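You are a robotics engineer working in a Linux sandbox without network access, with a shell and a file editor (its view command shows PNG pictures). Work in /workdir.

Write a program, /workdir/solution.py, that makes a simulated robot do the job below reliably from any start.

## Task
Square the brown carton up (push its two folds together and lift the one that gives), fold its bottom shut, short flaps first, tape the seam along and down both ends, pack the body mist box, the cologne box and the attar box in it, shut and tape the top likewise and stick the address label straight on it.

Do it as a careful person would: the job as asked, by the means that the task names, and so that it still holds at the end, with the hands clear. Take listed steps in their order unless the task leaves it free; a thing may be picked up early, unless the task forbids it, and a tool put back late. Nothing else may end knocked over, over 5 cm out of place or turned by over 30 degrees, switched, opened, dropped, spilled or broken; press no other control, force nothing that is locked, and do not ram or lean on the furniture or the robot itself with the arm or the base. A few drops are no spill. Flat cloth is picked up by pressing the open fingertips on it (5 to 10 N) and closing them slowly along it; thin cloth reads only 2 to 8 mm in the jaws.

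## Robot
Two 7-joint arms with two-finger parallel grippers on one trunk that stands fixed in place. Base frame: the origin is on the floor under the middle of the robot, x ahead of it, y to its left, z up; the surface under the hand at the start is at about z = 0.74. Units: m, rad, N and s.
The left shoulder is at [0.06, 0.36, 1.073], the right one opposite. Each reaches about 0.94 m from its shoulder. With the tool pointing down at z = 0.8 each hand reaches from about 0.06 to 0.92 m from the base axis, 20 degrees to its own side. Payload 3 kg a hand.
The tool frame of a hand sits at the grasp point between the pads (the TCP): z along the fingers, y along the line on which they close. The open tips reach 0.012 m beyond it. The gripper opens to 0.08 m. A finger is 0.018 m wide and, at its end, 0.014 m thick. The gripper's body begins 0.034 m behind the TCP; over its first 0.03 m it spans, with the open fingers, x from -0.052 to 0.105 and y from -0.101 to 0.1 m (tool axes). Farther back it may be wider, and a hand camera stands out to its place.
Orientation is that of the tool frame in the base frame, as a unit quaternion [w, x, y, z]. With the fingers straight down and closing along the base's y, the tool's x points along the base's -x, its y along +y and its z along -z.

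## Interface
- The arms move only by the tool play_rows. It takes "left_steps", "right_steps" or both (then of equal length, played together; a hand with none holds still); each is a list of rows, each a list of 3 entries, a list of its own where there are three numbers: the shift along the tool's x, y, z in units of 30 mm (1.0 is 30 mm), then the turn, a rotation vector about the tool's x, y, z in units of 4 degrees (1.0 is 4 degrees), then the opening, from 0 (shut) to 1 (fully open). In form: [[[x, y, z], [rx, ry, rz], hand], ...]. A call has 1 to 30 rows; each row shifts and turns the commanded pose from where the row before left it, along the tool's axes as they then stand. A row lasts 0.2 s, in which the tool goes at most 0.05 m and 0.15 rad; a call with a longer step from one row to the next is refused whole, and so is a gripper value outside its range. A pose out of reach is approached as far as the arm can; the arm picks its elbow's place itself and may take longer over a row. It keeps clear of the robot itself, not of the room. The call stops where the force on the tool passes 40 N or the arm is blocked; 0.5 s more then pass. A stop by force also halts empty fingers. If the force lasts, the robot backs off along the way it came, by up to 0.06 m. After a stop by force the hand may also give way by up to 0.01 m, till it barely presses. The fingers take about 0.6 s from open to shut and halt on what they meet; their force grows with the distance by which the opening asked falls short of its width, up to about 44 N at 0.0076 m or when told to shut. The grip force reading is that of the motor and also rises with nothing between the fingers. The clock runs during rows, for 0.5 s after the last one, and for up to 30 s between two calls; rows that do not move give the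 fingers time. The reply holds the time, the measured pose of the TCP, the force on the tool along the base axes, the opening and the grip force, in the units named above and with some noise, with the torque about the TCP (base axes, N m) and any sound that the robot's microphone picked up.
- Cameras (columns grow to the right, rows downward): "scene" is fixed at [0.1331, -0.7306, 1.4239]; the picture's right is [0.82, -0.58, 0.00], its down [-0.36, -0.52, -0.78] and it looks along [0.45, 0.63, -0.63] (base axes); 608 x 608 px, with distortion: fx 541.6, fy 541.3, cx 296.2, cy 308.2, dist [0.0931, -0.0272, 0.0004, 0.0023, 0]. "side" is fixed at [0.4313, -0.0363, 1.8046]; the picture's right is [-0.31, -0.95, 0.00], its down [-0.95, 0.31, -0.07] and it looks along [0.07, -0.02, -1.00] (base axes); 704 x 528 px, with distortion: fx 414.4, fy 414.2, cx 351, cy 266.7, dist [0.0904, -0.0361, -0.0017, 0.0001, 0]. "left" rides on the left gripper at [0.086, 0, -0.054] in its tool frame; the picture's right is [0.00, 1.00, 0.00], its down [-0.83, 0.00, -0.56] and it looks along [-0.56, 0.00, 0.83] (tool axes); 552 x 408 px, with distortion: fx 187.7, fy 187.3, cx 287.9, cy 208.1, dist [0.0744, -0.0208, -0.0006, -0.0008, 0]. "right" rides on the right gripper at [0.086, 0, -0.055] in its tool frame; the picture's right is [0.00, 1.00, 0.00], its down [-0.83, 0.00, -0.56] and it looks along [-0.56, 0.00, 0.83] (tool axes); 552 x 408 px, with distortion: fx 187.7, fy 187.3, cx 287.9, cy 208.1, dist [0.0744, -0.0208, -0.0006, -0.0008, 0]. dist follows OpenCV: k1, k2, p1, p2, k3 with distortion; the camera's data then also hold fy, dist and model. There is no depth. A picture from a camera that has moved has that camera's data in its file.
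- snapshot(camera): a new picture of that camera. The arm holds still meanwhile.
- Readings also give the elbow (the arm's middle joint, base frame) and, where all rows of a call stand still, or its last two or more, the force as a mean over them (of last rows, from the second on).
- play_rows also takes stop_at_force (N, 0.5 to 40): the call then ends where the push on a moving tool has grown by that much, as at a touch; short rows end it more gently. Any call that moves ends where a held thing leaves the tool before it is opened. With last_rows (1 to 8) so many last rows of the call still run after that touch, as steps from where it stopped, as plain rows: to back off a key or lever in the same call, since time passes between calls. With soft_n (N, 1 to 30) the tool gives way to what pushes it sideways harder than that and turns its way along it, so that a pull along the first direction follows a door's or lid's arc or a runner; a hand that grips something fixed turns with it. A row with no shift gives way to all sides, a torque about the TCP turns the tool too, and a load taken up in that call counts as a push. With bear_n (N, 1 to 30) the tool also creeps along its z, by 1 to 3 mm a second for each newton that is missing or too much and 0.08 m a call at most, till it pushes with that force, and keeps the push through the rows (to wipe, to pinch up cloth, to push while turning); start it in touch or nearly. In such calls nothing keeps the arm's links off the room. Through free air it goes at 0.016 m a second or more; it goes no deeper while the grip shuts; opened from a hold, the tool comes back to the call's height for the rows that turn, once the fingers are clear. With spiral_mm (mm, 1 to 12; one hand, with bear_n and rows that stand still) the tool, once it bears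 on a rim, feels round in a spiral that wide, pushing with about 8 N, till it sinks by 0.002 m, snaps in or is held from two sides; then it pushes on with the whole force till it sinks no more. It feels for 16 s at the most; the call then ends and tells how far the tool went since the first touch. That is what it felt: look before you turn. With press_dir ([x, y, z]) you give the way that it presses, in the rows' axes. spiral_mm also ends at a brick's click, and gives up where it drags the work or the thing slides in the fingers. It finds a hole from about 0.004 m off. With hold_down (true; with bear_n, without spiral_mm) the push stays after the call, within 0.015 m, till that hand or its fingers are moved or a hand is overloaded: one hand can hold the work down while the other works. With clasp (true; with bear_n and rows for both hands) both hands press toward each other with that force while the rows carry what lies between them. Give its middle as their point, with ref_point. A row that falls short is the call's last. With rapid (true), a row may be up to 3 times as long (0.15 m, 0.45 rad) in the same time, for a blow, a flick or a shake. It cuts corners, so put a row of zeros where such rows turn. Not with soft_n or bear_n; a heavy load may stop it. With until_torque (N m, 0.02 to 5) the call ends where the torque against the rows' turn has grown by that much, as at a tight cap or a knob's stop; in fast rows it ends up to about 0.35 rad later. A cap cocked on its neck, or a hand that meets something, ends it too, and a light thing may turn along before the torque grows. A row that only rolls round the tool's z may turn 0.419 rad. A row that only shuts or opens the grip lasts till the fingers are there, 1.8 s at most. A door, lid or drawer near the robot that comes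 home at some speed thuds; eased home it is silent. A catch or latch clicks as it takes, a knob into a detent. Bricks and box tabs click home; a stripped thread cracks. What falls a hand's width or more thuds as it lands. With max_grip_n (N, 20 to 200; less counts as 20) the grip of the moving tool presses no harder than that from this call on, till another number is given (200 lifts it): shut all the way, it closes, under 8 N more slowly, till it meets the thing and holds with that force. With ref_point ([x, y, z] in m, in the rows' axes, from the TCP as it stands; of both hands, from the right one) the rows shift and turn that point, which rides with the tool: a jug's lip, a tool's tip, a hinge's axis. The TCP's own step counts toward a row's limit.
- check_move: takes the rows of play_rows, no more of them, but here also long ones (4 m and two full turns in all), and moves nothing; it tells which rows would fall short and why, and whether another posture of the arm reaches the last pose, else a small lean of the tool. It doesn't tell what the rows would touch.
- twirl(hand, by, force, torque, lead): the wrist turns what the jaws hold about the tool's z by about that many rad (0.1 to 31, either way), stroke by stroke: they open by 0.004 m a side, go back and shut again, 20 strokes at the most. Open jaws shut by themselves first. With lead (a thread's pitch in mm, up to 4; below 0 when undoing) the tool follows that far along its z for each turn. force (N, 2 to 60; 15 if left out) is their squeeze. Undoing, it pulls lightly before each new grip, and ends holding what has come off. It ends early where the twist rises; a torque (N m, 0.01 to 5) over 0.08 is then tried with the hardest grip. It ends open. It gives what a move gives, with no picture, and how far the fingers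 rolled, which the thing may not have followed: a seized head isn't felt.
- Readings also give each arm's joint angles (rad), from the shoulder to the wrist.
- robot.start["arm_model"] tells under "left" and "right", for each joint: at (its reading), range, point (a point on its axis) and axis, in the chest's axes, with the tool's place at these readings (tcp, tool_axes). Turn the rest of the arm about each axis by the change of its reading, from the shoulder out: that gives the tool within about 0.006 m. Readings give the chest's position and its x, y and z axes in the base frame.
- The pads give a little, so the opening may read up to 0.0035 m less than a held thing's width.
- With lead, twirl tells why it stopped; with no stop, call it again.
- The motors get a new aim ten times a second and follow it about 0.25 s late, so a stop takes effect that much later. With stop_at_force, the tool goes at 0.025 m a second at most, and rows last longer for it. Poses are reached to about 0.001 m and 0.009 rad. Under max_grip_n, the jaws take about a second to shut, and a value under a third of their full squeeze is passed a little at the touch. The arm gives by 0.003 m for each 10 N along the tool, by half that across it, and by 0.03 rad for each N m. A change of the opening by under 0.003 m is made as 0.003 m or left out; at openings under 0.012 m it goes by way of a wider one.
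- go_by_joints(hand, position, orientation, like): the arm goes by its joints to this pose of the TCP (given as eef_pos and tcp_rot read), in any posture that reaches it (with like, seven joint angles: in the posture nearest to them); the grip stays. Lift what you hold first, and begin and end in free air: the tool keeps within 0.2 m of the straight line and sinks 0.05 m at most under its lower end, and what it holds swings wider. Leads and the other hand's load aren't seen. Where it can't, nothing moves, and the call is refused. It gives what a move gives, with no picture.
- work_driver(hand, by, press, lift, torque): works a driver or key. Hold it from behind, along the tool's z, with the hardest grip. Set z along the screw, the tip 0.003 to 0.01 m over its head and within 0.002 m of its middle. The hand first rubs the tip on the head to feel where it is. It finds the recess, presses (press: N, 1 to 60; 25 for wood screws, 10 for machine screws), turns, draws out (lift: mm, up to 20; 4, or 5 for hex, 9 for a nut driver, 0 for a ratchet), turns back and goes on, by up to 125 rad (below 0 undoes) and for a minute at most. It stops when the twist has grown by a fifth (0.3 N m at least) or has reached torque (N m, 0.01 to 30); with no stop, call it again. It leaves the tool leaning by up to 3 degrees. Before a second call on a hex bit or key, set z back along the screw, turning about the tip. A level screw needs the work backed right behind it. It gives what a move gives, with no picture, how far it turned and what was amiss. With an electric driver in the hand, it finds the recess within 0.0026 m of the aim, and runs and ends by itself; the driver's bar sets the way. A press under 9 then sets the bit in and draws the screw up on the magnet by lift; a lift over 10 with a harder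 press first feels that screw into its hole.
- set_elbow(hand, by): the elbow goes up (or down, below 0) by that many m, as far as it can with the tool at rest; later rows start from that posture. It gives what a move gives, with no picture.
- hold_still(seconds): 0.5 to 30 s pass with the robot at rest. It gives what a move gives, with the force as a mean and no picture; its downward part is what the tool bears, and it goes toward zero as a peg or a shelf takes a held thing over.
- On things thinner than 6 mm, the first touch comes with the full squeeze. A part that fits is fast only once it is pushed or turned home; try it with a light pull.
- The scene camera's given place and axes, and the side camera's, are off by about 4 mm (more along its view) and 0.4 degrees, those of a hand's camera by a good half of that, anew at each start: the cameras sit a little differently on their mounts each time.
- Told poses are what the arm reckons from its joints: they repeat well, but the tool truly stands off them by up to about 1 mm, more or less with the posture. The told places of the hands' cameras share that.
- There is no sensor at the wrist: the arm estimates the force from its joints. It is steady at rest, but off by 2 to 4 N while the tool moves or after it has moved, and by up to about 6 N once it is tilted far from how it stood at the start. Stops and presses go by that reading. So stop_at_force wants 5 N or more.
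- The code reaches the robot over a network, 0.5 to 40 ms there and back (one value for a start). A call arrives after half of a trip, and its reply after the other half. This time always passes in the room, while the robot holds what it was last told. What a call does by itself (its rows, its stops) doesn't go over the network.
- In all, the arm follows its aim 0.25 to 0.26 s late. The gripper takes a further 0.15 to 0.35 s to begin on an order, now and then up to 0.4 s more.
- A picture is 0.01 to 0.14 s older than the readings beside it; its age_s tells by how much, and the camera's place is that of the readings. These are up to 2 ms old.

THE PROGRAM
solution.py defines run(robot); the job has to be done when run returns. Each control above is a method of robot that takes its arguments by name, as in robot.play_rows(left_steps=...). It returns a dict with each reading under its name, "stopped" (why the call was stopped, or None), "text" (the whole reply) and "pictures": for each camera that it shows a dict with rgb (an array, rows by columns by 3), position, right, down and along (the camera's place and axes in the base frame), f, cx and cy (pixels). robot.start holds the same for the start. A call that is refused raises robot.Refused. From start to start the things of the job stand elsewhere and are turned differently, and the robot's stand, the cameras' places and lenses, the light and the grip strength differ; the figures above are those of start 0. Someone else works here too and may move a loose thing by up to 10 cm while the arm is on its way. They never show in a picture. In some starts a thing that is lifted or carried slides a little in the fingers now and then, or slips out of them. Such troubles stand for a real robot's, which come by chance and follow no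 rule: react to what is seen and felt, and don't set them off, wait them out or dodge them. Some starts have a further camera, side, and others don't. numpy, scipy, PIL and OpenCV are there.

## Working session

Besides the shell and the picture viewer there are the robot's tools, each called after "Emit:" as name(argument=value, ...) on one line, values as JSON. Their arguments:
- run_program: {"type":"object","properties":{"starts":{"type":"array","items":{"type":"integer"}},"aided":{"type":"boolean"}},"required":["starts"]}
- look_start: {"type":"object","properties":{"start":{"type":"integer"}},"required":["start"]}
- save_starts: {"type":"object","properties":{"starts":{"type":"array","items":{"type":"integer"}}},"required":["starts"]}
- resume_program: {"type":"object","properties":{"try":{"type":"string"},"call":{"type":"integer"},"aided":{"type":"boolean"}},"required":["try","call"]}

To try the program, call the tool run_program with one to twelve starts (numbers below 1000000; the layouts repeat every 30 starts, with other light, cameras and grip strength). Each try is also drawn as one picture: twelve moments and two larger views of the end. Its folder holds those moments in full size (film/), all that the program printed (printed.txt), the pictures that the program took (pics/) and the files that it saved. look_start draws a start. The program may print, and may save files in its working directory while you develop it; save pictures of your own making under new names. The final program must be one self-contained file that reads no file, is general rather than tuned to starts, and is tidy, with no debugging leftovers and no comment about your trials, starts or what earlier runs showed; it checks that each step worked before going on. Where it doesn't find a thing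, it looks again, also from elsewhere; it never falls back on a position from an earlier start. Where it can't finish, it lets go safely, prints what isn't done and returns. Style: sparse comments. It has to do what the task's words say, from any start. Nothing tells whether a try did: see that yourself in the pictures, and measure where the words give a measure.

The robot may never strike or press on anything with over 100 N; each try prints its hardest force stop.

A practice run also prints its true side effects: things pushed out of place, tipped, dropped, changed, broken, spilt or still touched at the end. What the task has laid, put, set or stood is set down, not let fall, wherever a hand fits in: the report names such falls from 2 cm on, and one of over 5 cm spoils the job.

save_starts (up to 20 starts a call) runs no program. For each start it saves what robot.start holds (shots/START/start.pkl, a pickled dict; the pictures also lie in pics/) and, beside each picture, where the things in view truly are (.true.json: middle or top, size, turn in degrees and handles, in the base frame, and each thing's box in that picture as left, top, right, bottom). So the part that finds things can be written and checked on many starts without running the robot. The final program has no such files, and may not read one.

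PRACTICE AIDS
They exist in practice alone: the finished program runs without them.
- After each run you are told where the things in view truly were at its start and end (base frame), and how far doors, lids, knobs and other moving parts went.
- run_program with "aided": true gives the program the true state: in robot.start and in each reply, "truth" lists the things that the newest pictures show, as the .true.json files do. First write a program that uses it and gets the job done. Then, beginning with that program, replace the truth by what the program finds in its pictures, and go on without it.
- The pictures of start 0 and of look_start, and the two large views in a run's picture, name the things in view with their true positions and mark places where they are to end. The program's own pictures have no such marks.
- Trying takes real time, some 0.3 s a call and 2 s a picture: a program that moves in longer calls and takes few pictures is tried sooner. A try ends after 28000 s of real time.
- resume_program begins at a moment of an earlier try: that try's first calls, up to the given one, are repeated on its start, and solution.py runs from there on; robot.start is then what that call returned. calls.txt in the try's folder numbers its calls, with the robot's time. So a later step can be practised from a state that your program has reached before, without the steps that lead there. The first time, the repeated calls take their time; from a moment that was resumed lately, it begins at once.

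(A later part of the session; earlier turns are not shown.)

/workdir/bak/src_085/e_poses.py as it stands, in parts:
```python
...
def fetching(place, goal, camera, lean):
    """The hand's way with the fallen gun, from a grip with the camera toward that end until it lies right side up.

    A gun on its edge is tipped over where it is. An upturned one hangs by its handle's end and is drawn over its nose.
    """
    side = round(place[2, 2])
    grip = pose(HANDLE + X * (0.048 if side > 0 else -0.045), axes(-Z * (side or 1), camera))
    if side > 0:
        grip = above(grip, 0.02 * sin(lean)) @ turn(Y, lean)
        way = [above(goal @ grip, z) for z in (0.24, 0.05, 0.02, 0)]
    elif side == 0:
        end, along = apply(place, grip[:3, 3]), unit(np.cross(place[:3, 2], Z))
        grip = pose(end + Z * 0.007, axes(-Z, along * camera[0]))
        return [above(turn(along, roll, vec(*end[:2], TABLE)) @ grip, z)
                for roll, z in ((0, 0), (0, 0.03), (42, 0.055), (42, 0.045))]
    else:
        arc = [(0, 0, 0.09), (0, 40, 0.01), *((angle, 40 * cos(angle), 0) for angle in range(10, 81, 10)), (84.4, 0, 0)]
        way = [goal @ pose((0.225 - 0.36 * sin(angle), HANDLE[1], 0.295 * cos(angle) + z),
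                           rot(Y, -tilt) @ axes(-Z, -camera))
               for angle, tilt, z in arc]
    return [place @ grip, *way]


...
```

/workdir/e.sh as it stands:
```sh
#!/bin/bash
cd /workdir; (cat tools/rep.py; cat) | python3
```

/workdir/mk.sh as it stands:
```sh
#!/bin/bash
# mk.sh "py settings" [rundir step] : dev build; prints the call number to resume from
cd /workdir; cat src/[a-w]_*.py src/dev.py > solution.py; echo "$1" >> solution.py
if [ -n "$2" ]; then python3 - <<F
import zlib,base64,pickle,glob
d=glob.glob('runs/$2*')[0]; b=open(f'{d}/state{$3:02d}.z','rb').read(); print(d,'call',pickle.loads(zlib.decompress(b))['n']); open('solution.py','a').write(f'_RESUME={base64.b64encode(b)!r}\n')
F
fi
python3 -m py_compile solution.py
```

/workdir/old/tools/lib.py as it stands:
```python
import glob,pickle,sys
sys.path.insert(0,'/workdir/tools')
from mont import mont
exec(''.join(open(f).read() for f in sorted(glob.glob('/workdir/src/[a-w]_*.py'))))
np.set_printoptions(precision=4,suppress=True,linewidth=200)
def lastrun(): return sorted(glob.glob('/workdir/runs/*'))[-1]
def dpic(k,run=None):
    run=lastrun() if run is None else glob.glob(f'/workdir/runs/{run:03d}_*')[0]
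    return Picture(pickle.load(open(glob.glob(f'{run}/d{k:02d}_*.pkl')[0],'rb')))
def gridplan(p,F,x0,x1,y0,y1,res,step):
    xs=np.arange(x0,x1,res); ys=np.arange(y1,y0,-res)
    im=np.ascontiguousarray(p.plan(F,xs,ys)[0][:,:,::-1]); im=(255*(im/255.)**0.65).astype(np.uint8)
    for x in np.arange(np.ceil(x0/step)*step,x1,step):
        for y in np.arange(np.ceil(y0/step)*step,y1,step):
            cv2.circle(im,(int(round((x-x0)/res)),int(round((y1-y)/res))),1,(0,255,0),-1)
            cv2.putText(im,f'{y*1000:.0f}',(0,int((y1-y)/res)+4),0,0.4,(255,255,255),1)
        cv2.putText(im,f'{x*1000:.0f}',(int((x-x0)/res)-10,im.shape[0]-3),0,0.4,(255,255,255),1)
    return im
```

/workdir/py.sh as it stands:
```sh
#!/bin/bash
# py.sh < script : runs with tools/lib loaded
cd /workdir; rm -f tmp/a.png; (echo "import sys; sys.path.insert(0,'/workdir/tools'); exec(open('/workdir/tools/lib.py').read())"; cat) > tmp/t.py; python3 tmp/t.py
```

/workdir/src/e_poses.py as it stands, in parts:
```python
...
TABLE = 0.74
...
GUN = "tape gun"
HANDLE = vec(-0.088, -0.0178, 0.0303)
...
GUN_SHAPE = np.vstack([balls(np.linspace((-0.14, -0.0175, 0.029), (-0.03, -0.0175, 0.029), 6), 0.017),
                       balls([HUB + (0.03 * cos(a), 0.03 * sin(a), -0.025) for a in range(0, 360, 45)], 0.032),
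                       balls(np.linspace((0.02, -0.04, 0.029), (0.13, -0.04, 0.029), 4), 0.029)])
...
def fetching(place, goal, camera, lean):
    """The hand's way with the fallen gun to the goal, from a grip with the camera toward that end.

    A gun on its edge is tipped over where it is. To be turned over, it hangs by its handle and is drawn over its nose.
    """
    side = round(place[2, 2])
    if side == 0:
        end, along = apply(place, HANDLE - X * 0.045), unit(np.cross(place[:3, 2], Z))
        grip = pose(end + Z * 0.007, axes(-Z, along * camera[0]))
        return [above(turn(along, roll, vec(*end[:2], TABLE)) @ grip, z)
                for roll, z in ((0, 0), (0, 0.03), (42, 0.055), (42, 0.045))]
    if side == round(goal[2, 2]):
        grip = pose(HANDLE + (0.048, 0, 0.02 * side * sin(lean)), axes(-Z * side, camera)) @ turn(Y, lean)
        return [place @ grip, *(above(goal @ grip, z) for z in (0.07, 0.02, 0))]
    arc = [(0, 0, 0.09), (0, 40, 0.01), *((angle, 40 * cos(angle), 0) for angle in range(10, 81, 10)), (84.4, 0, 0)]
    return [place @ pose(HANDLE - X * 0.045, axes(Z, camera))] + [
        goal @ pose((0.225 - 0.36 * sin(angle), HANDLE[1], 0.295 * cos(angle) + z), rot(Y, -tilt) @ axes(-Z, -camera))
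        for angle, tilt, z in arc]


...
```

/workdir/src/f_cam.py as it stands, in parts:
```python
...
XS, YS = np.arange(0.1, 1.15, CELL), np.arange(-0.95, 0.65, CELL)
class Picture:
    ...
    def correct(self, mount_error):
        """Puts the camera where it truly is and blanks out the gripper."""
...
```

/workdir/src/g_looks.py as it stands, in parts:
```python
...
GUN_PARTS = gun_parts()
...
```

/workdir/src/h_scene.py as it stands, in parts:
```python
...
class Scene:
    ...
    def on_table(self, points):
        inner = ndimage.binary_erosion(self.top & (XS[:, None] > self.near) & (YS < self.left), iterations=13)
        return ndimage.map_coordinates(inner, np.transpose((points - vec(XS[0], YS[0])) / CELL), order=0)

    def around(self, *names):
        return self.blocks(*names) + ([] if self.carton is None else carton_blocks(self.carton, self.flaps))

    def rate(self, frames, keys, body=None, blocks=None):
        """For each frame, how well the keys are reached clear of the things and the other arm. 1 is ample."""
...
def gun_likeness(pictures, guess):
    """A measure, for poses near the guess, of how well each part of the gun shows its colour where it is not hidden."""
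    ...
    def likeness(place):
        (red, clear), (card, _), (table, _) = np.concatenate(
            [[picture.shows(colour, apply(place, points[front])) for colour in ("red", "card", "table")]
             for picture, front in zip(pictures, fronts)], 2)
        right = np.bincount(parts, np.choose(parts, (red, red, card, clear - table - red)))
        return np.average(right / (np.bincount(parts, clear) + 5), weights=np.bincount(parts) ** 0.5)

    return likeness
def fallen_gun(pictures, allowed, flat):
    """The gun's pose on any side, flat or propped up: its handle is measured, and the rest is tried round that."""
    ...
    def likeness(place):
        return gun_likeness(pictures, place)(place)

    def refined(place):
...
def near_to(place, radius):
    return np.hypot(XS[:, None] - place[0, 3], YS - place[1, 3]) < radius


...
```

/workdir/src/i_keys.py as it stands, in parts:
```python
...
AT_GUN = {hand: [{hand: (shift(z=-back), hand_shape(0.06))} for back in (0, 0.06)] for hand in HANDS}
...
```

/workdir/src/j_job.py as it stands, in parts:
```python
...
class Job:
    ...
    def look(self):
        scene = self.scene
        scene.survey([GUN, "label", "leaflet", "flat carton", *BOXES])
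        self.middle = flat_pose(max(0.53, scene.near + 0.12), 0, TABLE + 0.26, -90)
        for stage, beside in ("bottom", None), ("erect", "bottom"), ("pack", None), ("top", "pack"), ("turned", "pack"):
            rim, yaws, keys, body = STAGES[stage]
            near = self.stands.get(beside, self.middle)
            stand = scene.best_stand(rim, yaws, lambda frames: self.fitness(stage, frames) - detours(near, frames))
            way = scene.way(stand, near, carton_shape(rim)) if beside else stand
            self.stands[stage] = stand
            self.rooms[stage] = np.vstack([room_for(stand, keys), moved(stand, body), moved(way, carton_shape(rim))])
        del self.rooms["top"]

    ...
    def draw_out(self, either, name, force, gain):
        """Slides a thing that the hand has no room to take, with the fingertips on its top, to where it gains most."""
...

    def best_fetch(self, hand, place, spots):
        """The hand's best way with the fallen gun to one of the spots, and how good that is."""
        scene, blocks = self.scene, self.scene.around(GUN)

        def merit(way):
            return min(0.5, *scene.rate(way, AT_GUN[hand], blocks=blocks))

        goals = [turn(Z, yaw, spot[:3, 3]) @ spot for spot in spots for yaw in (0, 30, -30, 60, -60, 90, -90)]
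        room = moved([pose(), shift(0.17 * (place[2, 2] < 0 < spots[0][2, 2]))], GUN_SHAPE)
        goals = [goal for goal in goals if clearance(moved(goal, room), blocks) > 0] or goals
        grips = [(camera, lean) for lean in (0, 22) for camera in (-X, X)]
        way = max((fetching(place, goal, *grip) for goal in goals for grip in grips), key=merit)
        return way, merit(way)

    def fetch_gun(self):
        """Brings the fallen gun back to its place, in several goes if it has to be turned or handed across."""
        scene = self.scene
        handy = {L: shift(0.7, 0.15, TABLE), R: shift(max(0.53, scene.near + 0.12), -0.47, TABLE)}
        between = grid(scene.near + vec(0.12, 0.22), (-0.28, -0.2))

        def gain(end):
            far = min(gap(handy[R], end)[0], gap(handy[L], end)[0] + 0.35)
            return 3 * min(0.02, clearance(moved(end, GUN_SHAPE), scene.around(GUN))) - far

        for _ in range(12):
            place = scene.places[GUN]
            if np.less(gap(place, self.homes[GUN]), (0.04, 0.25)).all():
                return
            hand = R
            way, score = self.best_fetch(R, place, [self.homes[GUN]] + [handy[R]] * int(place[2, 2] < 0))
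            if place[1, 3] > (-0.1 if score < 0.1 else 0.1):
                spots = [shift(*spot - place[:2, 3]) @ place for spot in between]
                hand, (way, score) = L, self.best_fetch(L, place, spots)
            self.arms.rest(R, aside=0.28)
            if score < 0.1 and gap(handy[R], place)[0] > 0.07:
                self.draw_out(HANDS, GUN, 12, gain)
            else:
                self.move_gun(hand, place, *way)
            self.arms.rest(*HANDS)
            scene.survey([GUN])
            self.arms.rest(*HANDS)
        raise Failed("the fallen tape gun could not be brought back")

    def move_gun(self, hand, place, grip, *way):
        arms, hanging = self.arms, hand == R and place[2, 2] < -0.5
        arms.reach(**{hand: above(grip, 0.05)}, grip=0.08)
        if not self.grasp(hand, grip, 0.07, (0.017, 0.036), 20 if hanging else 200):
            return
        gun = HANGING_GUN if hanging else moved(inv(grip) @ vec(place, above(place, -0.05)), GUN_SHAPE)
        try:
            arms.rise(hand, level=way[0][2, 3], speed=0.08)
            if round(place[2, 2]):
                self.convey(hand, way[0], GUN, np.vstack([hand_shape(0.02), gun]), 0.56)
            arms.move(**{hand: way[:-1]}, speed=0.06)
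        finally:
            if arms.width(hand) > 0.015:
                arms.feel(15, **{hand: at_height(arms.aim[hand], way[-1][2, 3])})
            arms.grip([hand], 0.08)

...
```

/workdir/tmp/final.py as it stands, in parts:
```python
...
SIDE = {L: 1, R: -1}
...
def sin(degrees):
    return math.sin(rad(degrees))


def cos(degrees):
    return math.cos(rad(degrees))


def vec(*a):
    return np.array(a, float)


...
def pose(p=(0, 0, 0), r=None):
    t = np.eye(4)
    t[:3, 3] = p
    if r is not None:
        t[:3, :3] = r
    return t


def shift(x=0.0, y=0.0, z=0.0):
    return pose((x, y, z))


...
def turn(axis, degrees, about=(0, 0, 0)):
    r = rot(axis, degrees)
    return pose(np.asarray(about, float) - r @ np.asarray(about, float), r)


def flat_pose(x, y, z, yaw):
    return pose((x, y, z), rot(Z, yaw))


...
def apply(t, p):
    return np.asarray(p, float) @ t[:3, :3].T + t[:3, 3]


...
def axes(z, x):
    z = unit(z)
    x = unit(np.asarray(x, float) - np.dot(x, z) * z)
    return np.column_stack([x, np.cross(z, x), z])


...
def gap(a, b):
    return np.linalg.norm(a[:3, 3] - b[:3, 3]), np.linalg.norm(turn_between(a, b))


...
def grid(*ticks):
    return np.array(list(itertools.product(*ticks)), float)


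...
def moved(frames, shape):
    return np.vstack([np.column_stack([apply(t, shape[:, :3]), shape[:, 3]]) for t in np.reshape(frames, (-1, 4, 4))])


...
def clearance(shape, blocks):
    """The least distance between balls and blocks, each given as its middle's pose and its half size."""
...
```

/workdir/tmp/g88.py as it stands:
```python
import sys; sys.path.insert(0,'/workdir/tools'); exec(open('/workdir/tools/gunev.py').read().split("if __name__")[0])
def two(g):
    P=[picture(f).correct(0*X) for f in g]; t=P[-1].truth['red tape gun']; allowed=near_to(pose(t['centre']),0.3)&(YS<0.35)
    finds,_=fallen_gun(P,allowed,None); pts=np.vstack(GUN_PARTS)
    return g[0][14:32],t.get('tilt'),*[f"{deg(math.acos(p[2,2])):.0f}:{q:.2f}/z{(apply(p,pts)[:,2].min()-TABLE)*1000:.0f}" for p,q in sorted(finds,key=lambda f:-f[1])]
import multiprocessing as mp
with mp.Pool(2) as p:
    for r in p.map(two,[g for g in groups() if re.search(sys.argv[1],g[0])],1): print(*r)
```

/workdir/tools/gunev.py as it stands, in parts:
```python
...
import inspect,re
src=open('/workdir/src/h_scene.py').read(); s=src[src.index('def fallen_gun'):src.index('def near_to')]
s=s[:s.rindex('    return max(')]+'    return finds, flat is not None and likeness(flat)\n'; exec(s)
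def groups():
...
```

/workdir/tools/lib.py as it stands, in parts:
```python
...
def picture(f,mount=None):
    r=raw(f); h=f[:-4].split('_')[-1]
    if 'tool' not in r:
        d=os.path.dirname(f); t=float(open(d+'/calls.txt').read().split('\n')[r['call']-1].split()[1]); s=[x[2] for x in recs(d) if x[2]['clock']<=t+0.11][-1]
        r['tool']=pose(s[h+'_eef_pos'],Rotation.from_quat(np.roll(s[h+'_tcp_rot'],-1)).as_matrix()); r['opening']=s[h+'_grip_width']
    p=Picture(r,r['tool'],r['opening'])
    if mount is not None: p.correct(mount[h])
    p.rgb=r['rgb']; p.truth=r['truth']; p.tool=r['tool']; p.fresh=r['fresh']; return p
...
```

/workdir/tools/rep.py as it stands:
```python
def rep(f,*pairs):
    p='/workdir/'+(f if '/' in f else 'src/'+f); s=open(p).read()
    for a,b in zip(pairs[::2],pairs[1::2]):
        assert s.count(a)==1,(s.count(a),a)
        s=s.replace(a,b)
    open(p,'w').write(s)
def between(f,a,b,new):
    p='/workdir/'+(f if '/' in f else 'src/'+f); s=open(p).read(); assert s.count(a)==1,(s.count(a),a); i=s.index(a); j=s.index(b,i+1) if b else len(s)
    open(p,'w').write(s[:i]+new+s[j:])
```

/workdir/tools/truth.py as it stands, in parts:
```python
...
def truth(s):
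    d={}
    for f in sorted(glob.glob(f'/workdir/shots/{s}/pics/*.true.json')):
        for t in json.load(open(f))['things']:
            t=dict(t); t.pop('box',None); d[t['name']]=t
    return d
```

View /workdir/tmp/a.png

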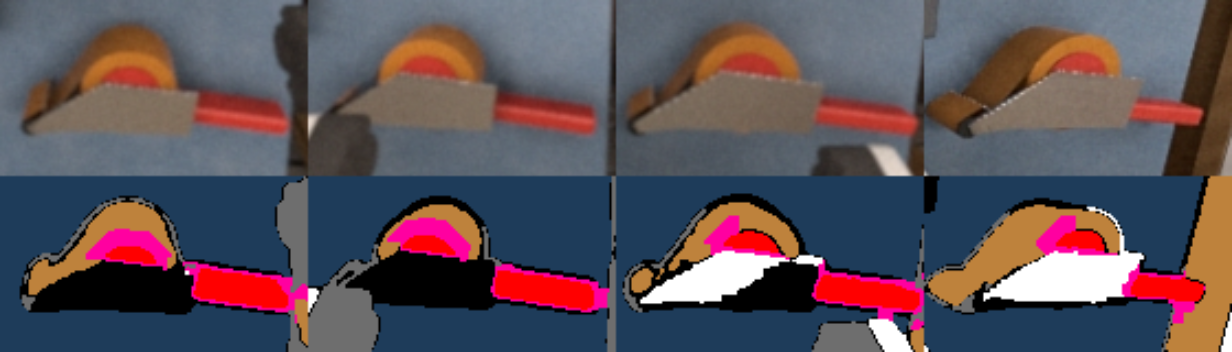

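```bash
cd /workdir && ./e.sh <<'E'
rep('e_poses.py','''    if side == round(goal[2, 2]):
        grip = pose(HANDLE + (0.048, 0, 0.02 * side * sin(lean)), axes(-Z * side, camera)) @ turn(Y, lean)
''','''    if side > 0:
        grip = pose(HANDLE + (0.048, 0, 0.02 * sin(lean)), axes(-Z, camera)) @ turn(Y, lean)
''','To be turned over, it hangs by its handle and is drawn','An upturned one hangs by its handle\'s end and is drawn')
between('j_job.py','    def best_fetch(','    def fetch_gun(','''    def best_fetch(self, hand, place, spots):
        """The hand's best way with the fallen gun to one of the spots, and how good that is."""
        scene, blocks = self.scene, self.scene.around(GUN)

        def is_free(goal):
            ends = goal @ vec(pose(), shift(0.17 * (place[2, 2] < 0)))
            return clearance(moved(ends, GUN_SHAPE), blocks) > 0 and scene.on_table(ends[:, :2, 3]).all()

        def merit(way):
            return min(0.5, *scene.rate(way, AT_GUN[hand], blocks=blocks))

        goals = [spot @ turn(Z, yaw) for spot in spots for yaw in (0, 30, -30, 60, -60, 90, -90)]
        goals = list(filter(is_free, goals)) or goals
        grips = [(camera, lean) for lean in (0, 22) for camera in (-X, X)]
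        way = max((fetching(place, goal, *grip) for goal in goals for grip in grips), key=merit)
        return way, merit(way)

''')
rep('j_job.py','''        between = grid(scene.near + vec(0.12, 0.22), (-0.28, -0.2))
''','''        between = [flat_pose(scene.near + x, y, TABLE, yaw) for yaw, x, y in grid((0, 180), (0.13, 0.25), (-0.25, -0.14))]
''','''                spots = [shift(*spot - place[:2, 3]) @ place for spot in between]
                hand, (way, score) = L, self.best_fetch(L, place, spots)
''','''                hand, (way, score) = L, self.best_fetch(L, place, between)
''','arms, hanging = self.arms, hand == R and place[2, 2] < -0.5','arms, side = self.arms, round(place[2, 2])','20 if hanging else 200','20 if side < 0 else 200','HANGING_GUN if hanging else','HANGING_GUN if side < 0 else','''            if round(place[2, 2]):
''','''            if side:
''','''        between = [flat_pose(scene.near + x, y, TABLE, yaw) for yaw, x, y in grid((0, 180), (0.13, 0.25), (-0.25, -0.14))]
''','''        between = [flat_pose(scene.near + x, y, TABLE, yaw)
                   for yaw, x, y in grid((0, 180), (0.13, 0.25), (-0.25, -0.14))]
''')
rep('h_scene.py','''        return np.average(right / (np.bincount(parts, clear) + 5), weights=np.bincount(parts) ** 0.5)
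''','''        off_table = np.interp(abs(apply(place, points)[:, 2].min() - TABLE), (0.008, 0.04), (0, 0.12))
        return np.average(right / (np.bincount(parts, clear) + 5), weights=np.bincount(parts) ** 0.5) - off_table
''')
E
sed -i "/elif side<0 and st\['h'\]==L/d" tools/dryg.py; awk 'length>120{print FILENAME": "FNR}' src/[a-w]_*.py; OMP_NUM_THREADS=1 python3 tmp/g88.py '088_.*d0[1-4]|060_|077_start118'; time XR=.6,.93 YR=-.1,.3 OMP_NUM_THREADS=1 timeout 450 python3 tools/dryg.py 10 7 0 20 13 2>&1 | tail -40
```

```text
060_start27/d007_s 90 92:0.63/z5 91:0.63/z5 95:0.62/z5 96:0.62/z4
060_start27/d025_s 88 90:0.68/z7 90:0.67/z7 90:0.66/z6 54:0.61/z-8
060_start27/d047_s 90 93:0.66/z0 84:0.63/z-2 166:0.50/z-7 130:0.50/z1
060_start27/d060_s 90 92:0.71/z2 95:0.70/z-3 103:0.49/z-4 90:0.48/z1
077_start118/d051_ 45
077_start118/d060_ 175 177:0.75/z4 177:0.74/z4 175:0.72/z3 142:0.69/z-7
077_start118/d069_ 176 173:0.75/z4 175:0.74/z1 162:0.74/z-1 116:0.64/z-8
077_start118/d078_ 174 150:0.72/z-8 168:0.72/z-1 154:0.72/z-8 119:0.65/z-7
077_start118/d087_ 175 163:0.74/z-3 164:0.72/z-4 160:0.70/z-4 132:0.68/z-8
077_start118/d096_ 174 176:0.75/z3 174:0.74/z2 163:0.74/z-1 101:0.58/z-5
077_start118/d108_ 176 171:0.75/z5 161:0.74/z1 175:0.72/z6 123:0.66/z-6
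080_start110/d060_ 0 3:0.78/z-3 3:0.78/z-2 0:0.77/z0 12:0.74/z-5
088_start157/d011_ 176 171:0.77/z-7 93:0.48/z-8 65:0.44/z-8 12:0.38/z-7
088_start157/d019_ 176 158:0.65/z-8 78:0.39/z-9 75:0.39/z-8 70:0.37/z-6
088_start157/d027_ 176 178:0.74/z-4 80:0.40/z-8 78:0.39/z-8 78:0.39/z-8
088_start157/d035_ 175 163:0.68/z-8 80:0.41/z-8 81:0.41/z-9 78:0.39/z-8
088_start157/d043_ 176 177:0.74/z-1 176:0.73/z-3 175:0.73/z-6 90:0.39/z-8
real	7m30.018s
user	0m0.379s
sys	0m0.064s
```

```bash
cd /workdir && ./e.sh <<'E'
rep('h_scene.py','''        off_table = np.interp(abs(apply(place, points)[:, 2].min() - TABLE), (0.008, 0.04), (0, 0.12))
''','',' ** 0.5) - off_table',' ** 0.5)','''        return gun_likeness(pictures, place)(place)
''','''        off_table = abs(apply(place, np.vstack(GUN_PARTS))[:, 2].min() - TABLE)
        return gun_likeness(pictures, place)(place) - np.interp(off_table, (0.012, 0.04), (0, 0.12))
''')
rep('j_job.py','''        def merit(way):
            return min(0.5, *scene.rate(way, AT_GUN[hand], blocks=blocks))

''','','''        grips = [(camera, lean) for lean in (0, 22) for camera in (-X, X)]
        way = max((fetching(place, goal, *grip) for goal in goals for grip in grips), key=merit)
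        return way, merit(way)
''','''        leans = (0, 22) if place[2, 2] > 0.5 else (0,)
        ways = [fetching(place, goal, camera, lean) for goal in goals for lean in leans for camera in (-X, X)]
        scores = np.minimum(0.5, scene.rate(ways, AT_GUN[hand], blocks=blocks).reshape(len(ways), -1).min(1))
        return ways[scores.argmax()], scores.max()
''')
E
pkill -f dryg.py; OMP_NUM_THREADS=1 python3 tmp/g88.py '088_.*d0[1-4]|060_|077_start118.d07'; time XR=.6,.93 YR=-.1,.3 OMP_NUM_THREADS=1 timeout 450 python3 tools/dryg.py 10 7 0 20 13 2>&1 | tail -40
```

```text
060_start27/d007_s 90 92:0.63/z5 91:0.63/z5 95:0.62/z5 96:0.62/z4
060_start27/d025_s 88 90:0.68/z11 87:0.68/z11 90:0.68/z12 90:0.60/z-93
060_start27/d047_s 90 93:0.66/z0 130:0.50/z1 117:0.42/z-103 50:0.41/z-28
060_start27/d060_s 90 95:0.70/z-1 95:0.70/z-3 88:0.46/z-17 87:0.45/z-19
077_start118/d060_ 175 177:0.75/z4 177:0.74/z4 175:0.72/z3 116:0.61/z-10
077_start118/d078_ 174 170:0.74/z-0 167:0.74/z-2 158:0.73/z-4 110:0.64/z-7
080_start110/d060_ 0 3:0.78/z-3 3:0.78/z-2 0:0.77/z0 12:0.72/z-16
088_start157/d011_ 176 172:0.78/z-7 103:0.46/z-34 66:0.35/z-2 45:0.35/z-33
088_start157/d019_ 176 176:0.77/z-5 99:0.41/z-28 87:0.41/z-22 75:0.36/z-24
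088_start157/d027_ 176 177:0.73/z-4 170:0.71/z-11 81:0.39/z-22 78:0.34/z-25
088_start157/d035_ 175 101:0.42/z-35 86:0.42/z-22 104:0.41/z-35 89:0.40/z-30
088_start157/d043_ 176 177:0.74/z-1 176:0.73/z-3 175:0.73/z-6 153:0.43/z-10
== side 1 2 of 15
20/6 side 1 (0.91,-0.02,11) dr1  draw_out:266<fg l.REACH | draw_out:267<fg l.REACH | draw_out:268<fg l.REACH
20/8 side 1 (0.93,0.05,12) dl1r1  draw_out:266<fg l.REACH | draw_out:267<fg l.REACH | draw_out:268<fg l.REACH
== side 0 2 of 5
7/3 side 0 (0.81,0.30,-102) dddddddddddd FAILED 
0/8 side 0 (0.91,0.05,-142) dddddddddddd FAILED 
== side -1 13 of 20
0/0 side -1 (0.87,0.27,38) dddddddddddd FAILED 
0/1 side -1 (0.78,0.27,-246) dddddddddddd FAILED 
0/2 side -1 (0.66,0.25,15) dddddddddddd FAILED 
0/7 side -1 (0.70,0.17,-108) dddddddddddd FAILED 
20/3 side -1 (0.80,0.09,-73) dddddddddddd FAILED 
20/4 side -1 (0.75,0.02,-166) dddddddddddd FAILED 
20/9 side -1 (0.86,0.05,-87) dddddddddddd FAILED 
13/0 side -1 (0.88,0.22,-86) dddddddddddd FAILED 
13/1 side -1 (0.63,0.28,41) dddddddddddd FAILED 
13/2 side -1 (0.90,0.29,-77) dddddddddddd FAILED 
13/3 side -1 (0.84,0.12,17) dddddddddddd FAILED 
13/5 side -1 (0.85,0.20,19) dddddddddddd FAILED 
13/9 side -1 (0.82,0.07,-14) dddddddddddd FAILED 
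real	3m39.538s
user	5m49.837s
sys	0m0.201s
```

```bash
cd /workdir && export XR=.6,.93 YR=-.1,.3 OMP_NUM_THREADS=1; for c in "0/7 20/3" "13/3 0/0"; do for k in $c; do (timeout 100 python3 -u tools/dryg.py $k 2>&1 | grep --line-buffered ^left | head -3 | cut -c1-200 > tmp/o_${k/\//_}.txt) & done; wait; done; cat tmp/o_*.txt; ./py.sh <<'E'
exec(open('/workdir/tools/gunev.py').read().split("if __name__")[0])
g=[g for g in groups() if '088_start157/d035' in g[0]][0]
P=[picture(f).correct(0*X) for f in g]; t=P[-1].truth['red tape gun']; print(t, P[0].truth['red tape gun']['centre']); allowed=near_to(pose(t['centre']),0.3)&(YS<0.35)
f0,s0=fit,spot
def fit(*a): r=f0(*a); print('fit',r); return r
def spot(*a): r=s0(*a); print('spot',r,end=' '); return r
fallen_gun(P,allowed,None)
E
```

```text
left -1 (0.87,0.27,38) -> [ 0.27 -0.27] -1.0 [ 1.  -1.   0.9  1.   1.   1.   1.   1.   1.   1.   1.   1. ] K (0.50,0.10,-176)
left -1 (0.79,0.22,38) -> [ 0.27 -0.27] -1.0 [-1.  -1.   0.9  1.   1.   1.   1.   1.   1.   1.   1.   1. ] K (0.50,0.10,-176)
left -1 (0.76,0.13,38) -> [ 0.27 -0.27] -1.0 [-1.  -1.   0.9  1.   1.   1.   1.   1.   1.   1.   1.   1. ] K (0.50,0.10,-176)
left -1 (0.70,0.17,-108) -> [ 0.27 -0.27] -1.0 [ 1.  -1.   0.9  1.   1.   1.   1.   1.   1.   1.   1.   1. ] K (0.50,0.10,-176)
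left -1 (0.77,0.24,-108) -> [ 0.27 -0.27] -1.0 [ 1.  -1.   0.9  1.   1.   1.   1.   1.   1.   1.   1.   1. ] K (0.50,0.10,-176)
left -1 (0.72,0.32,-108) -> [ 0.27 -0.27] -1.0 [ 1.  -1.   0.9  1.   1.   1.   1.   1.   1.   1.   1.   1. ] K (0.50,0.10,-176)
left -1 (0.84,0.12,17) -> [ 0.27 -0.27] -1.0 [-1.  -1.   0.9  1.   1.   1.   1.   1.   1.   1.   1.   1. ] K (0.50,0.10,-176)
left -1 (0.79,0.20,17) -> [ 0.27 -0.27] -1.0 [-1.  -1.   0.9  1.   1.   1.   1.   1.   1.   1.   1.   1. ] K (0.50,0.10,-176)
left -1 (0.71,0.25,17) -> [ 0.27 -0.27] -1.0 [-1.  -1.   0.9  1.   1.   1.   1.   1.   1.   1.   1.   1. ] K (0.50,0.10,-176)
left -1 (0.80,0.09,-73) -> [ 0.28 -0.2 ] -1.0 [ 1. -1. -1.  1.  1.  1.  1.  1.  1.  1.  1.  1.] K (0.51,0.09,-176)
left -1 (0.75,0.17,-73) -> [ 0.28 -0.2 ] -1.0 [ 1. -1. -1.  1.  1.  1.  1.  1.  1.  1.  1.  1.] K (0.51,0.09,-176)
left -1 (0.73,0.26,-73) -> [ 0.28 -0.2 ] -1.0 [ 1. -1. -1.  1.  1.  1.  1.  1.  1.  1.  1.  1.] K (0.51,0.09,-176)
{'name': 'red tape gun', 'centre': [0.772, 0.225, 0.767], 'size': [0.307, 0.125, 0.058], 'yaw': -98.0, 'tilt': 175, 'foot_top_z': [0.726, 0.809], 'handles': [[0.802, 0.315, 0.761]]} [0.769, 0.224, 0.767]
spot (array([ 0.8 ,  0.33, 78.  ]), np.float64(0.6293987890239805)) fit (array([ 0.0561,  0.7952,  0.3202, 75.0297,  0.0383, 21.9399]), np.float64(0.6886792452830188))
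spot (array([   0.79 ,    0.315, -108.   ]), np.float64(0.7563802618533373)) fit (array([   0.0564,    0.7954,    0.32  , -104.4875,    0.0386,  -22.1378]), np.float64(0.6776470588235294))
spot (array([  0.785,   0.315, -96.   ]), np.float64(0.5294711900642142)) fit (array([   0.0556,    0.7955,    0.3201, -104.5493,    0.0385,  -22.0683]), np.float64(0.6797153024911032))
spot (array([  0.77 ,   0.315, -78.   ]), np.float64(0.3819889121223241)) fit (array([  0.0518,   0.7765,   0.3194, -82.445 ,   0.0657,   6.4935]), np.float64(0.3691860465116279))
spot (array([ 0.865,  0.445, 60.   ]), np.float64(0.33816655159267306)) fit (array([ 0.0591,  0.8718,  0.4474, 65.654 ,  0.1292, 28.8737]), np.float64(0.28662420382165604))
spot (array([ 0.86 ,  0.445, 54.   ]), np.float64(0.579275673837401)) fit (array([ 0.0677,  0.8583,  0.4439, 55.1243,  0.1648, 55.4929]), np.float64(0.6538461538461539))
```

```bash
cd /workdir && ./e.sh <<'E'
rep('e_poses.py','''    arc = [(0, 0, 0.09), (0, 40, 0.01), *((angle, 40 * cos(angle), 0) for angle in range(10, 81, 10)), (84.4, 0, 0)]
''','''    arc = [(0, 2 * lean, 0.09), (0, 40, 0.01), *((a, 40 * cos(a), 0) for a in range(10, 81, 10)), (84.4, 0, 0)]
''')
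rep('j_job.py','''        leans = (0, 22) if place[2, 2] > 0.5 else (0,)
''','','for lean in leans for','for lean in (0, 22) for','''            far = min(gap(handy[R], end)[0], gap(handy[L], end)[0] + 0.35)
            return 3 * min(0.02, clearance(moved(end, GUN_SHAPE), scene.around(GUN))) - far
''','''            grips = [fetching(end, end, camera, 0)[-(abs(end[2, 2]) < 0.5).sum()] for camera in (-X, X)]
            ease = min(0.4, scene.rate(grips, AT_GUN[hand], blocks=blocks).max())
            return 0.1 * ease + 3 * min(0.02, clearance(moved(end, GUN_SHAPE), blocks)) - gap(handy[hand], end)[0]
''','''        scene = self.scene
        handy = {L: shift(0.7, 0.15, TABLE)''','''        scene, blocks = self.scene, self.scene.around(GUN)
        handy = {L: shift(0.76, 0.2, TABLE)''')
E
time XR=.6,.93 YR=-.1,.3 OMP_NUM_THREADS=1 timeout 570 python3 tools/dryg.py 10 7 0 20 13 2>&1 | tail -40
```

```text
== side 1 2 of 15
20/6 side 1 (0.91,-0.02,11) dr1  draw_out:266<fg l.REACH | draw_out:267<fg l.REACH | draw_out:268<fg l.REACH
20/8 side 1 (0.93,0.05,12) dl1r1  draw_out:266<fg l.REACH | draw_out:267<fg l.REACH | draw_out:268<fg l.REACH
== side 0 1 of 5
7/3 side 0 (0.81,0.30,-102) dddddddddddd FAILED 
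== side -1 5 of 20
20/0 side -1 (0.75,-0.05,8) dddddddddddd FAILED 
20/3 side -1 (0.80,0.09,-73) dddddddddddd FAILED 
20/4 side -1 (0.75,0.02,-166) dddddddddddd FAILED 
20/7 side -1 (0.75,-0.03,-1) dddddddddddd FAILED 
20/9 side -1 (0.86,0.05,-87) dddddddddddd FAILED draw_out:265<fg l.cam-K=-6 | draw_out:268<fg l.cam-K=-13 | fg:322 l.cam-K=-9
real	3m18.375s
user	4m50.565s
sys	0m0.171s
```

```bash
cd /workdir && ./e.sh <<'E'
rep('j_job.py','[-(abs(end[2, 2]) < 0.5).sum()]','[0 if round(end[2, 2]) else -1]','def gain(end):','def gain(hand, end):','self.draw_out(HANDS, GUN, 12, gain)','self.draw_out(HANDS, GUN, 12, functools.partial(gain, hand))')
E
time YR=-.75,-.1 OMP_NUM_THREADS=1 timeout 570 python3 tools/dryg.py 16 3 9 26 17 2>&1 | tail -40;  ./mk.sh "_FAILS=3; _HOOK='sc=job.scene; sc.carton=job.stands[\"top\"]; sc.flaps[:]=(90,90,50,50); job.homes[GUN]=sc.places[GUN]; job.lost=[GUN]; job.arms.rest(*HANDS)'" 087_start157 10
```

```text
== side 1 1 of 17
3/3 side 1 (0.90,-0.57,-307) dr1r1  draw_out:266<fg r.body-leaflet=-25 r.finger-leaflet=-8 | draw_out:267<fg r.body-leaflet=-26 | draw_out:268<fg r.body-leaflet=-15 r.rear-leaflet=-5
== side 0 0 of 11
== side -1 0 of 36
runs/087_start157 call 533
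real	1m15.953s
user	2m21.090s
sys	0m0.186s
```

Emit:
resume_program(try="086_start157", call=449, aided=true)

```text
start 157: the program ran to its end; ended at 1184 s after 205 calls; force stops 0; side effects: body mist box was let fall 2 cm into its place; picture: runs/089_start157/film.png
truly, at the start (base frame, m): body mist box middle [0.273, -0.051, 0.758], turned -86.0 degrees; brown carton inside top [0.331, -0.25, 0.813], turned -66.0 degrees; cologne box middle [0.4, 0.021, 0.758], turned -27.0 degrees; attar box middle [0.437, 0.181, 0.758], turned -83.0 degrees; address label middle [0.6, -0.041, 0.815], turned -88.0 degrees; brown carton back top flap middle [0.507, -0.324, 0.751], turned to 0.0 degrees (shut 90.0, open 0.0); brown carton right top flap middle [0.516, -0.353, 0.744], turned to -0.0 degrees (shut 90.0, open 0.0); label feeder middle [0.643, -0.039, 0.777], turned -88.0 degrees; brown carton back wall middle [0.429, -0.359, 0.751], turned to 178.0 degrees (shut 90.0, open 0.0); brown carton right wall middle [0.441, -0.387, 0.744], turned to 2.0 degrees (shut 90.0, open 0.0); carton leaflet middle [0.845, -0.322, 0.873], turned -94.0 degrees; brown carton front top flap middle [0.45, -0.196, 0.742], turned to 0.0 degrees (shut 90.0, open 0.0); brown carton left top flap middle [0.435, -0.17, 0.748], turned to 0.0 degrees (shut 90.0, open 0.0); brown carton back bottom flap middle [0.35, -0.394, 0.751], turned to 0.0 degrees (shut 90.0, open 0.0); brown carton right bottom flap middle [0.366, -0.42, 0.744], turned to -0.0 degrees (shut 90.0, open 0.0); brown carton left wall middle [0.359, -0.204, 0.748], turned to 2.0 degrees (shut 90.0, open 0.0)
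truly, at the end (base frame, m): brown carton middle [0.471, 0.071, 0.792], turned -173.0 degrees; cologne box middle [0.517, 0.154, 0.765], turned 12.0 degrees; attar box middle [0.461, 0.153, 0.761], turned -173.0 degrees; address label middle [0.6, -0.041, 0.815], turned -88.0 degrees; red tape gun middle [0.44, -0.202, 0.769], turned 30.0 degrees; brown carton front top flap middle [0.468, 0.099, 0.865], turned to 52.9 degrees (shut 90.0, open 0.0); label feeder middle [0.643, -0.039, 0.777], turned -88.0 degrees; brown carton right wall middle [0.362, 0.13, 0.792], turned to 89.9 degrees (shut 90.0, open 0.0); brown carton right top flap middle [0.397, 0.134, 0.841], turned to 87.0 degrees (shut 90.0, open 0.0)
truly, parts that move: brown carton back top flap turns from 90 (shut) to 0 (open) degrees: 0 at the start, 0 to 52.9 on the way, 52.9 at the end; brown carton right top flap turns from 90 (shut) to 0 (open) degrees: -0 at the start, -0 to 87 on the way, 87 at the end; brown carton back wall turns from 90 (shut) to 0 (open) degrees: 178 at the start, 90.1 to 178 on the way, 90.1 at the end; brown carton right wall turns from 90 (shut) to 0 (open) degrees: 2 at the start, 2 to 89.9 on the way, 89.9 at the end; brown carton front top flap turns from 90 (shut) to 0 (open) degrees: 0 at the start, 0 to 52.9 on the way, 52.9 at the end; brown carton left top flap turns from 90 (shut) to 0 (open) degrees: 0 at the start, 0 to 87 on the way, 87 at the end; brown carton back bottom flap turns from 90 (shut) to 0 (open) degrees: 0 at the start, 0 to 0 on the way, 0 at the end; brown carton right bottom flap turns from 90 (shut) to 0 (open) degrees: -0 at the start, -0 to -0 on the way, -0 at the end
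Stopped at 10 shutting and taping the top Failed('a pose was out of reach')
```

```bash
cd /workdir && grep -E "^!|@see tape|move_gun|grasp" runs/089_start157/log.txt | sed -E 's/ s0\.[0-9]+( 0\.[0-9]+)?//g' | cut -c1-230 | head -40
```

```text
@see tape gun (0.967,0.228,-94) err 420,866,70.8
@see tape gun (0.926,0.243,-101) err 2,0,-0.9
@see tape gun (0.840,0.223,-100) err 3,3,0.5
@see tape gun (0.775,0.177,-105) err 6,1,-2.8
@see tape gun (0.722,0.266,-102) err 1,1,0.1
#659 move_gun.fetch_gun t=1093.6 L[0.7654,0.3913,1.0507] F[-1,0,-1] w0.0801 | perfum=[970,632,802]y-92t0
#660 move_gun.fetch_gun t=1096.8 L[0.7662,0.3911,0.8091] F[-1,0,0] w0.0801 | perfum=[970,710,802]y-89t0
#661 grasp.move_gun t=1098.0 L[0.7664,0.3912,0.7948] F[0,-1,0] w0.07 
#662 grasp.move_gun t=1100.1 L[0.7666,0.3907,0.7597] F[0,-1,0] w0.07 
#663 grasp.move_gun t=1103.8 L[0.7663,0.3908,0.7596] F[-1,0,0] w0.022 
#664 move_gun.fetch_gun t=1109.1 L[0.767,0.3915,1.1231] F[0,-1,-5] w0.022 | perfum=[970,632,802]y-92t0 gun=[744,363,987]y-102t106
#665 convey.move_gun t=1112.5 L[0.5593,-0.1534,1.1247] F[1,1,-3] w0.022 | gun=[583,-121,984]y28t78
#666 convey.move_gun/J t=1113.7 L[0.5589,-0.1534,1.1252] F[0,0,-3] w0.022 | gun=[581,-120,984]y30t78
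#667 move_gun.fetch_gun t=1119.5 L[0.4029,-0.2425,0.9951] F[0,1,0] w0.022 | gun=[469,-185,877]y29t56
!#668 move_gun.fetch_gun t=1123.3 L[0.3192,-0.2915,0.9282] F[0,0,-1] w0.022 left hand out of reach, approached as far as the arm can: row 11 (row 11: the arm would meet the other arm; short by 0.01 m and 0.017 rad) | gun=[418,-215
#669 move_gun.fetch_gun t=1127.2 L[0.3195,-0.2913,0.8496] F[-1,0,-1] w0.022 | gun=[435,-205,809]y30t16
#670 move_gun.fetch_gun t=1131.1 L[0.3195,-0.2913,0.7703] F[0,1,0] w0.022 | gun=[440,-202,769]y30t0
#671 move_gun.fetch_gun t=1133.4 L[0.3193,-0.2908,0.7708] F[-1,0,2] w0.0798 
!FAILED a pose was out of reach park find_lost fetch_gun move_gun
!#676 back_off.let_go t=1140.0 L[0.3053,-0.2995,0.8421] F[0,0,0] w0.0798 left hand out of reach, approached as far as the arm can: row 2 (row 2: the arm would meet the other arm; short by 0.026 m and 0.0 rad) 
!#677 go_by_joints REFUSED it found no way there; nothing moved
!#679 back_off.let_go t=1142.2 L[0.3051,-0.2995,0.8418] F[0,0,0] w0.0798 R[0.4797,-0.6302,1.1043] F[-1,1,-1] w0.0794 left hand out of reach, approached as far as the arm can: row 1 (row 1: the arm would meet the other arm; short b
!#681 back_off.let_go t=1143.7 L[0.3051,-0.2995,0.8418] F[0,0,0] w0.0798 left hand out of reach, approached as far as the arm can: row 1 (row 1: the arm would meet the other arm; short by 0.035 m and 0.0 rad) 
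!#682 go_by_joints REFUSED it found no way there; nothing moved
!#684 back_off.let_go t=1146.0 L[0.3051,-0.2995,0.8418] F[0,0,0] w0.0798 R[0.4798,-0.6291,1.1041] F[-2,1,-2] w0.0794 left hand out of reach, approached as far as the arm can: row 1 (row 1: the arm would meet the other arm; short b
!#686 back_off.let_go t=1147.4 L[0.3051,-0.2995,0.8418] F[0,0,0] w0.0798 left hand out of reach, approached as far as the arm can: row 1 (row 1: the arm would meet the other arm; short by 0.035 m and 0.0 rad) 
!#687 go_by_joints REFUSED it found no way there; nothing moved
!#689 back_off.let_go t=1149.7 L[0.3051,-0.2995,0.8418] F[0,0,0] w0.0798 R[0.4803,-0.63,1.1049] F[-1,0,-2] w0.0794 left hand out of reach, approached as far as the arm can: row 1 (row 1: the arm would meet the other arm; short by 
!#691 back_off.let_go t=1151.2 L[0.3051,-0.2995,0.8418] F[0,0,0] w0.0798 left hand out of reach, approached as far as the arm can: row 1 (row 1: the arm would meet the other arm; short by 0.035 m and 0.0 rad) 
!#692 go_by_joints REFUSED it found no way there; nothing moved
!#693 look_from.survey t=1152.0 L[0.3051,-0.2995,0.8418] F[0,0,0] w0.0798 left hand out of reach, approached as far as the arm can: row 1 (row 1: the arm would meet the other arm; short by 0.035 m and 0.0 rad) 
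!FAILED a pose was out of reach park find_lost survey look_from reach rise
!#696 back_off.let_go t=1154.2 L[0.3051,-0.2995,0.8418] F[0,0,0] w0.0798 R[0.4799,-0.629,1.1042] F[-2,1,-3] w0.0794 left hand out of reach, approached as far as the arm can: row 1 (row 1: the arm would meet the other arm; short by
!#698 back_off.let_go t=1155.7 L[0.3051,-0.2995,0.8418] F[0,0,0] w0.0798 left hand out of reach, approached as far as the arm can: row 1 (row 1: the arm would meet the other arm; short by 0.035 m and 0.0 rad) 
!#699 go_by_joints REFUSED it found no way there; nothing moved
!#701 back_off.let_go t=1158.0 L[0.3051,-0.2995,0.8418] F[0,0,0] w0.0798 R[0.4798,-0.6298,1.104] F[0,0,0] w0.0794 left hand out of reach, approached as far as the arm can: row 1 (row 1: the arm would meet the other arm; short by 0
!#703 back_off.let_go t=1159.5 L[0.3051,-0.2995,0.8418] F[-1,1,0] w0.0798 left hand out of reach, approached as far as the arm can: row 1 (row 1: the arm would meet the other arm; short by 0.035 m and 0.0 rad) 
!#704 go_by_joints REFUSED it found no way there; nothing moved
!#706 back_off.let_go t=1161.7 L[0.3051,-0.2995,0.8427] F[0,0,0] w0.0798 R[0.4801,-0.6296,1.1041] F[-2,0,-3] w0.0794 left hand out of reach, approached as far as the arm can: row 1 (row 1: the arm would meet the other arm; short b
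!#708 back_off.let_go t=1163.2 L[0.3049,-0.2994,0.8425] F[0,0,0] w0.0798 left hand out of reach, approached as far as the arm can: row 1 (row 1: the arm would meet the other arm; short by 0.03 m and 0.0 rad) stopped in row 2 (left
```

```bash
cd /workdir && grep -n "def hand_shape" -A10 src/*.py | cut -d- -f3-; grep -n "ARM_BASES =" -A2 src/*.py; grep -n "GIRTH =" src/*.py; grep -n "def links" -A10 src/b_kin.py
```

```text
src/b_kin.py:88:def hand_shape(opening):
    finger = opening / 2 + 0.007
    return np.vstack([
        balls(grid([0], [-finger, finger], [0.004, -0.012, -0.028]), 0.01),
        balls(grid([-0.011, 0.011], np.linspace(-0.091, 0.091, 11), [-0.044]), 0.01),
        balls(grid([0], np.linspace(-0.075, 0.075, 5), [-0.075]), 0.028),
        balls([(-0.034, 0, -0.064), (0.097, 0, -0.067)], 0.024),
        balls(grid([0], [0], [-0.14, -0.21]), 0.065)])


def clearance(shape, blocks):
src/g_looks.py:90:ARM_BASES = [(shift(0.06, y, z), half) for y in (-0.36, 0.36)
src/g_looks.py-91-             for z, half in ((0.9, (0.07, 0.07, 0.25)), (1.073, (0.07, 0.135, 0.075)))]
src/b_kin.py:7:GIRTH = 0.118
65:    def links(self, joints):
66-        """Points inside the hand (the first four), the wrist, the forearm and the elbow, all about GIRTH thick."""
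67-        p, r, points, directions = self.forward(joints)
68-        wrist, along = points[:, 5], directions[:, 4]
69-        forearm = along * ((points[:, 3] - wrist) * along).sum(1, keepdims=True)
70-        hand = [p + r @ (0, y, z) for y, z in ((-0.04, -0.1), (0.04, -0.1), (0, -0.17), (0, -0.235))]
71-        arm = [wrist + forearm * part + directions[:, 5] * aside
72-               for part, aside in ((0, 0), (0, 0.07), (0.2, 0.06), (0.4, 0.035), (0.6, 0), (0.8, 0))]
73-        return np.stack(hand + arm + [points[:, 3] + directions[:, 3] * aside for aside in (-0.055, 0, 0.055)], 1)
74-
75-
```

```bash
cd /workdir && ./e.sh <<'E'
rep('j_job.py','''        scene, blocks = self.scene, self.scene.around(GUN)

        def is_free''','''        scene, blocks = self.scene, self.scene.around(GUN) + [(shift(0.12, -0.42 * SIDE[hand], 1.2), (0.1, 0.14, 0.25))]

        def is_free''')
rep('j_job.py',"self.scene.around(GUN) + [(shift(0.12, -0.42 * SIDE[hand], 1.2), (0.1, 0.14, 0.25))]","self.scene.around(GUN) + [OTHER_UPPER_ARM[hand]]")
rep('g_looks.py','''(1.073, (0.07, 0.135, 0.075)))]
''','''(1.073, (0.07, 0.135, 0.075)))]
OTHER_UPPER_ARM = {hand: (shift(0.12, -0.42 * SIDE[hand], 1.2), (0.1, 0.14, 0.25)) for hand in HANDS}
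''')
E
time XR=.6,.93 YR=-.1,.3 OMP_NUM_THREADS=1 timeout 570 python3 tools/dryg.py 10 7 0 23 13 2>&1 | tail -40;  ./mk.sh "_FAILS=3; _HOOK='sc=job.scene; sc.carton=job.stands[\"top\"]; sc.flaps[:]=(90,90,50,50); job.homes[GUN]=sc.places[GUN]; job.lost=[GUN]; job.arms.rest(*HANDS)'" 087_start157 10
```

```text
== side 1 0 of 16
== side 0 1 of 7
7/3 side 0 (0.81,0.30,-102) dddddddddddd FAILED 
== side -1 0 of 17
runs/087_start157 call 533
real	1m38.118s
user	3m9.832s
sys	0m0.214s
```

Emit:
resume_program(try="086_start157", call=449, aided=true)

```text
start 157: the program ran to its end; ended at 1358 s after 279 calls; force stops 0; side effects: body mist box was let fall 2 cm into its place; picture: runs/090_start157/film.png
truly, at the start (base frame, m): body mist box middle [0.273, -0.051, 0.758], turned -86.0 degrees; brown carton inside top [0.331, -0.25, 0.813], turned -66.0 degrees; cologne box middle [0.4, 0.021, 0.758], turned -27.0 degrees; attar box middle [0.437, 0.181, 0.758], turned -83.0 degrees; address label middle [0.6, -0.041, 0.815], turned -88.0 degrees; brown carton back top flap middle [0.507, -0.324, 0.751], turned to 0.0 degrees (shut 90.0, open 0.0); brown carton right top flap middle [0.516, -0.353, 0.744], turned to -0.0 degrees (shut 90.0, open 0.0); label feeder middle [0.643, -0.039, 0.777], turned -88.0 degrees; brown carton back wall middle [0.429, -0.359, 0.751], turned to 178.0 degrees (shut 90.0, open 0.0); brown carton right wall middle [0.441, -0.387, 0.744], turned to 2.0 degrees (shut 90.0, open 0.0); carton leaflet middle [0.845, -0.322, 0.873], turned -94.0 degrees; brown carton front top flap middle [0.45, -0.196, 0.742], turned to 0.0 degrees (shut 90.0, open 0.0); brown carton left top flap middle [0.435, -0.17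, 0.748], turned to 0.0 degrees (shut 90.0, open 0.0); brown carton back bottom flap middle [0.35, -0.394, 0.751], turned to 0.0 degrees (shut 90.0, open 0.0); brown carton right bottom flap middle [0.366, -0.42, 0.744], turned to -0.0 degrees (shut 90.0, open 0.0); brown carton left wall middle [0.359, -0.204, 0.748], turned to 2.0 degrees (shut 90.0, open 0.0)
truly, at the end (base frame, m): brown carton middle [0.472, 0.071, 0.792], turned -173.0 degrees; cologne box middle [0.518, 0.154, 0.765], turned 12.0 degrees; attar box middle [0.461, 0.153, 0.761], turned -173.0 degrees; address label middle [0.467, 0.111, 0.845], turned -85.0 degrees; brown carton back top flap middle [0.459, 0.178, 0.843], turned to 90.3 degrees (shut 90.0, open 0.0); brown carton left top flap middle [0.529, 0.15, 0.839], turned to 89.9 degrees (shut 90.0, open 0.0); brown carton back wall middle [0.455, 0.214, 0.792], turned to 90.1 degrees (shut 90.0, open 0.0); brown carton right top flap middle [0.398, 0.134, 0.839], turned to 89.9 degrees (shut 90.0, open 0.0); brown carton front top flap middle [0.468, 0.106, 0.843], turned to 90.3 degrees (shut 90.0, open 0.0); brown carton left wall middle [0.565, 0.154, 0.792], turned to 89.9 degrees (shut 90.0, open 0.0); brown carton right wall middle [0.362, 0.13, 0.792], turned to 89.9 degrees (shut 90.0, open 0.0)
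truly, parts that move: brown carton back top flap turns from 90 (shut) to 0 (open) degrees: 0 at the start, 0 to 90.3 on the way, 90.3 at the end; brown carton right top flap turns from 90 (shut) to 0 (open) degrees: -0 at the start, -0 to 90 on the way, 89.9 at the end; brown carton back wall turns from 90 (shut) to 0 (open) degrees: 178 at the start, 90.1 to 178 on the way, 90.1 at the end; brown carton right wall turns from 90 (shut) to 0 (open) degrees: 2 at the start, 2 to 89.9 on the way, 89.9 at the end; brown carton front top flap turns from 90 (shut) to 0 (open) degrees: 0 at the start, 0 to 90.3 on the way, 90.3 at the end; brown carton left top flap turns from 90 (shut) to 0 (open) degrees: 0 at the start, 0 to 90 on the way, 89.9 at the end; brown carton back bottom flap turns from 90 (shut) to 0 (open) degrees: 0 at the start, 0 to 0 on the way, 0 at the end; brown carton right bottom flap turns from 90 (shut) to 0 (open) degrees: -0 at the start, -0 to -0 on the way, -0 at the end
```

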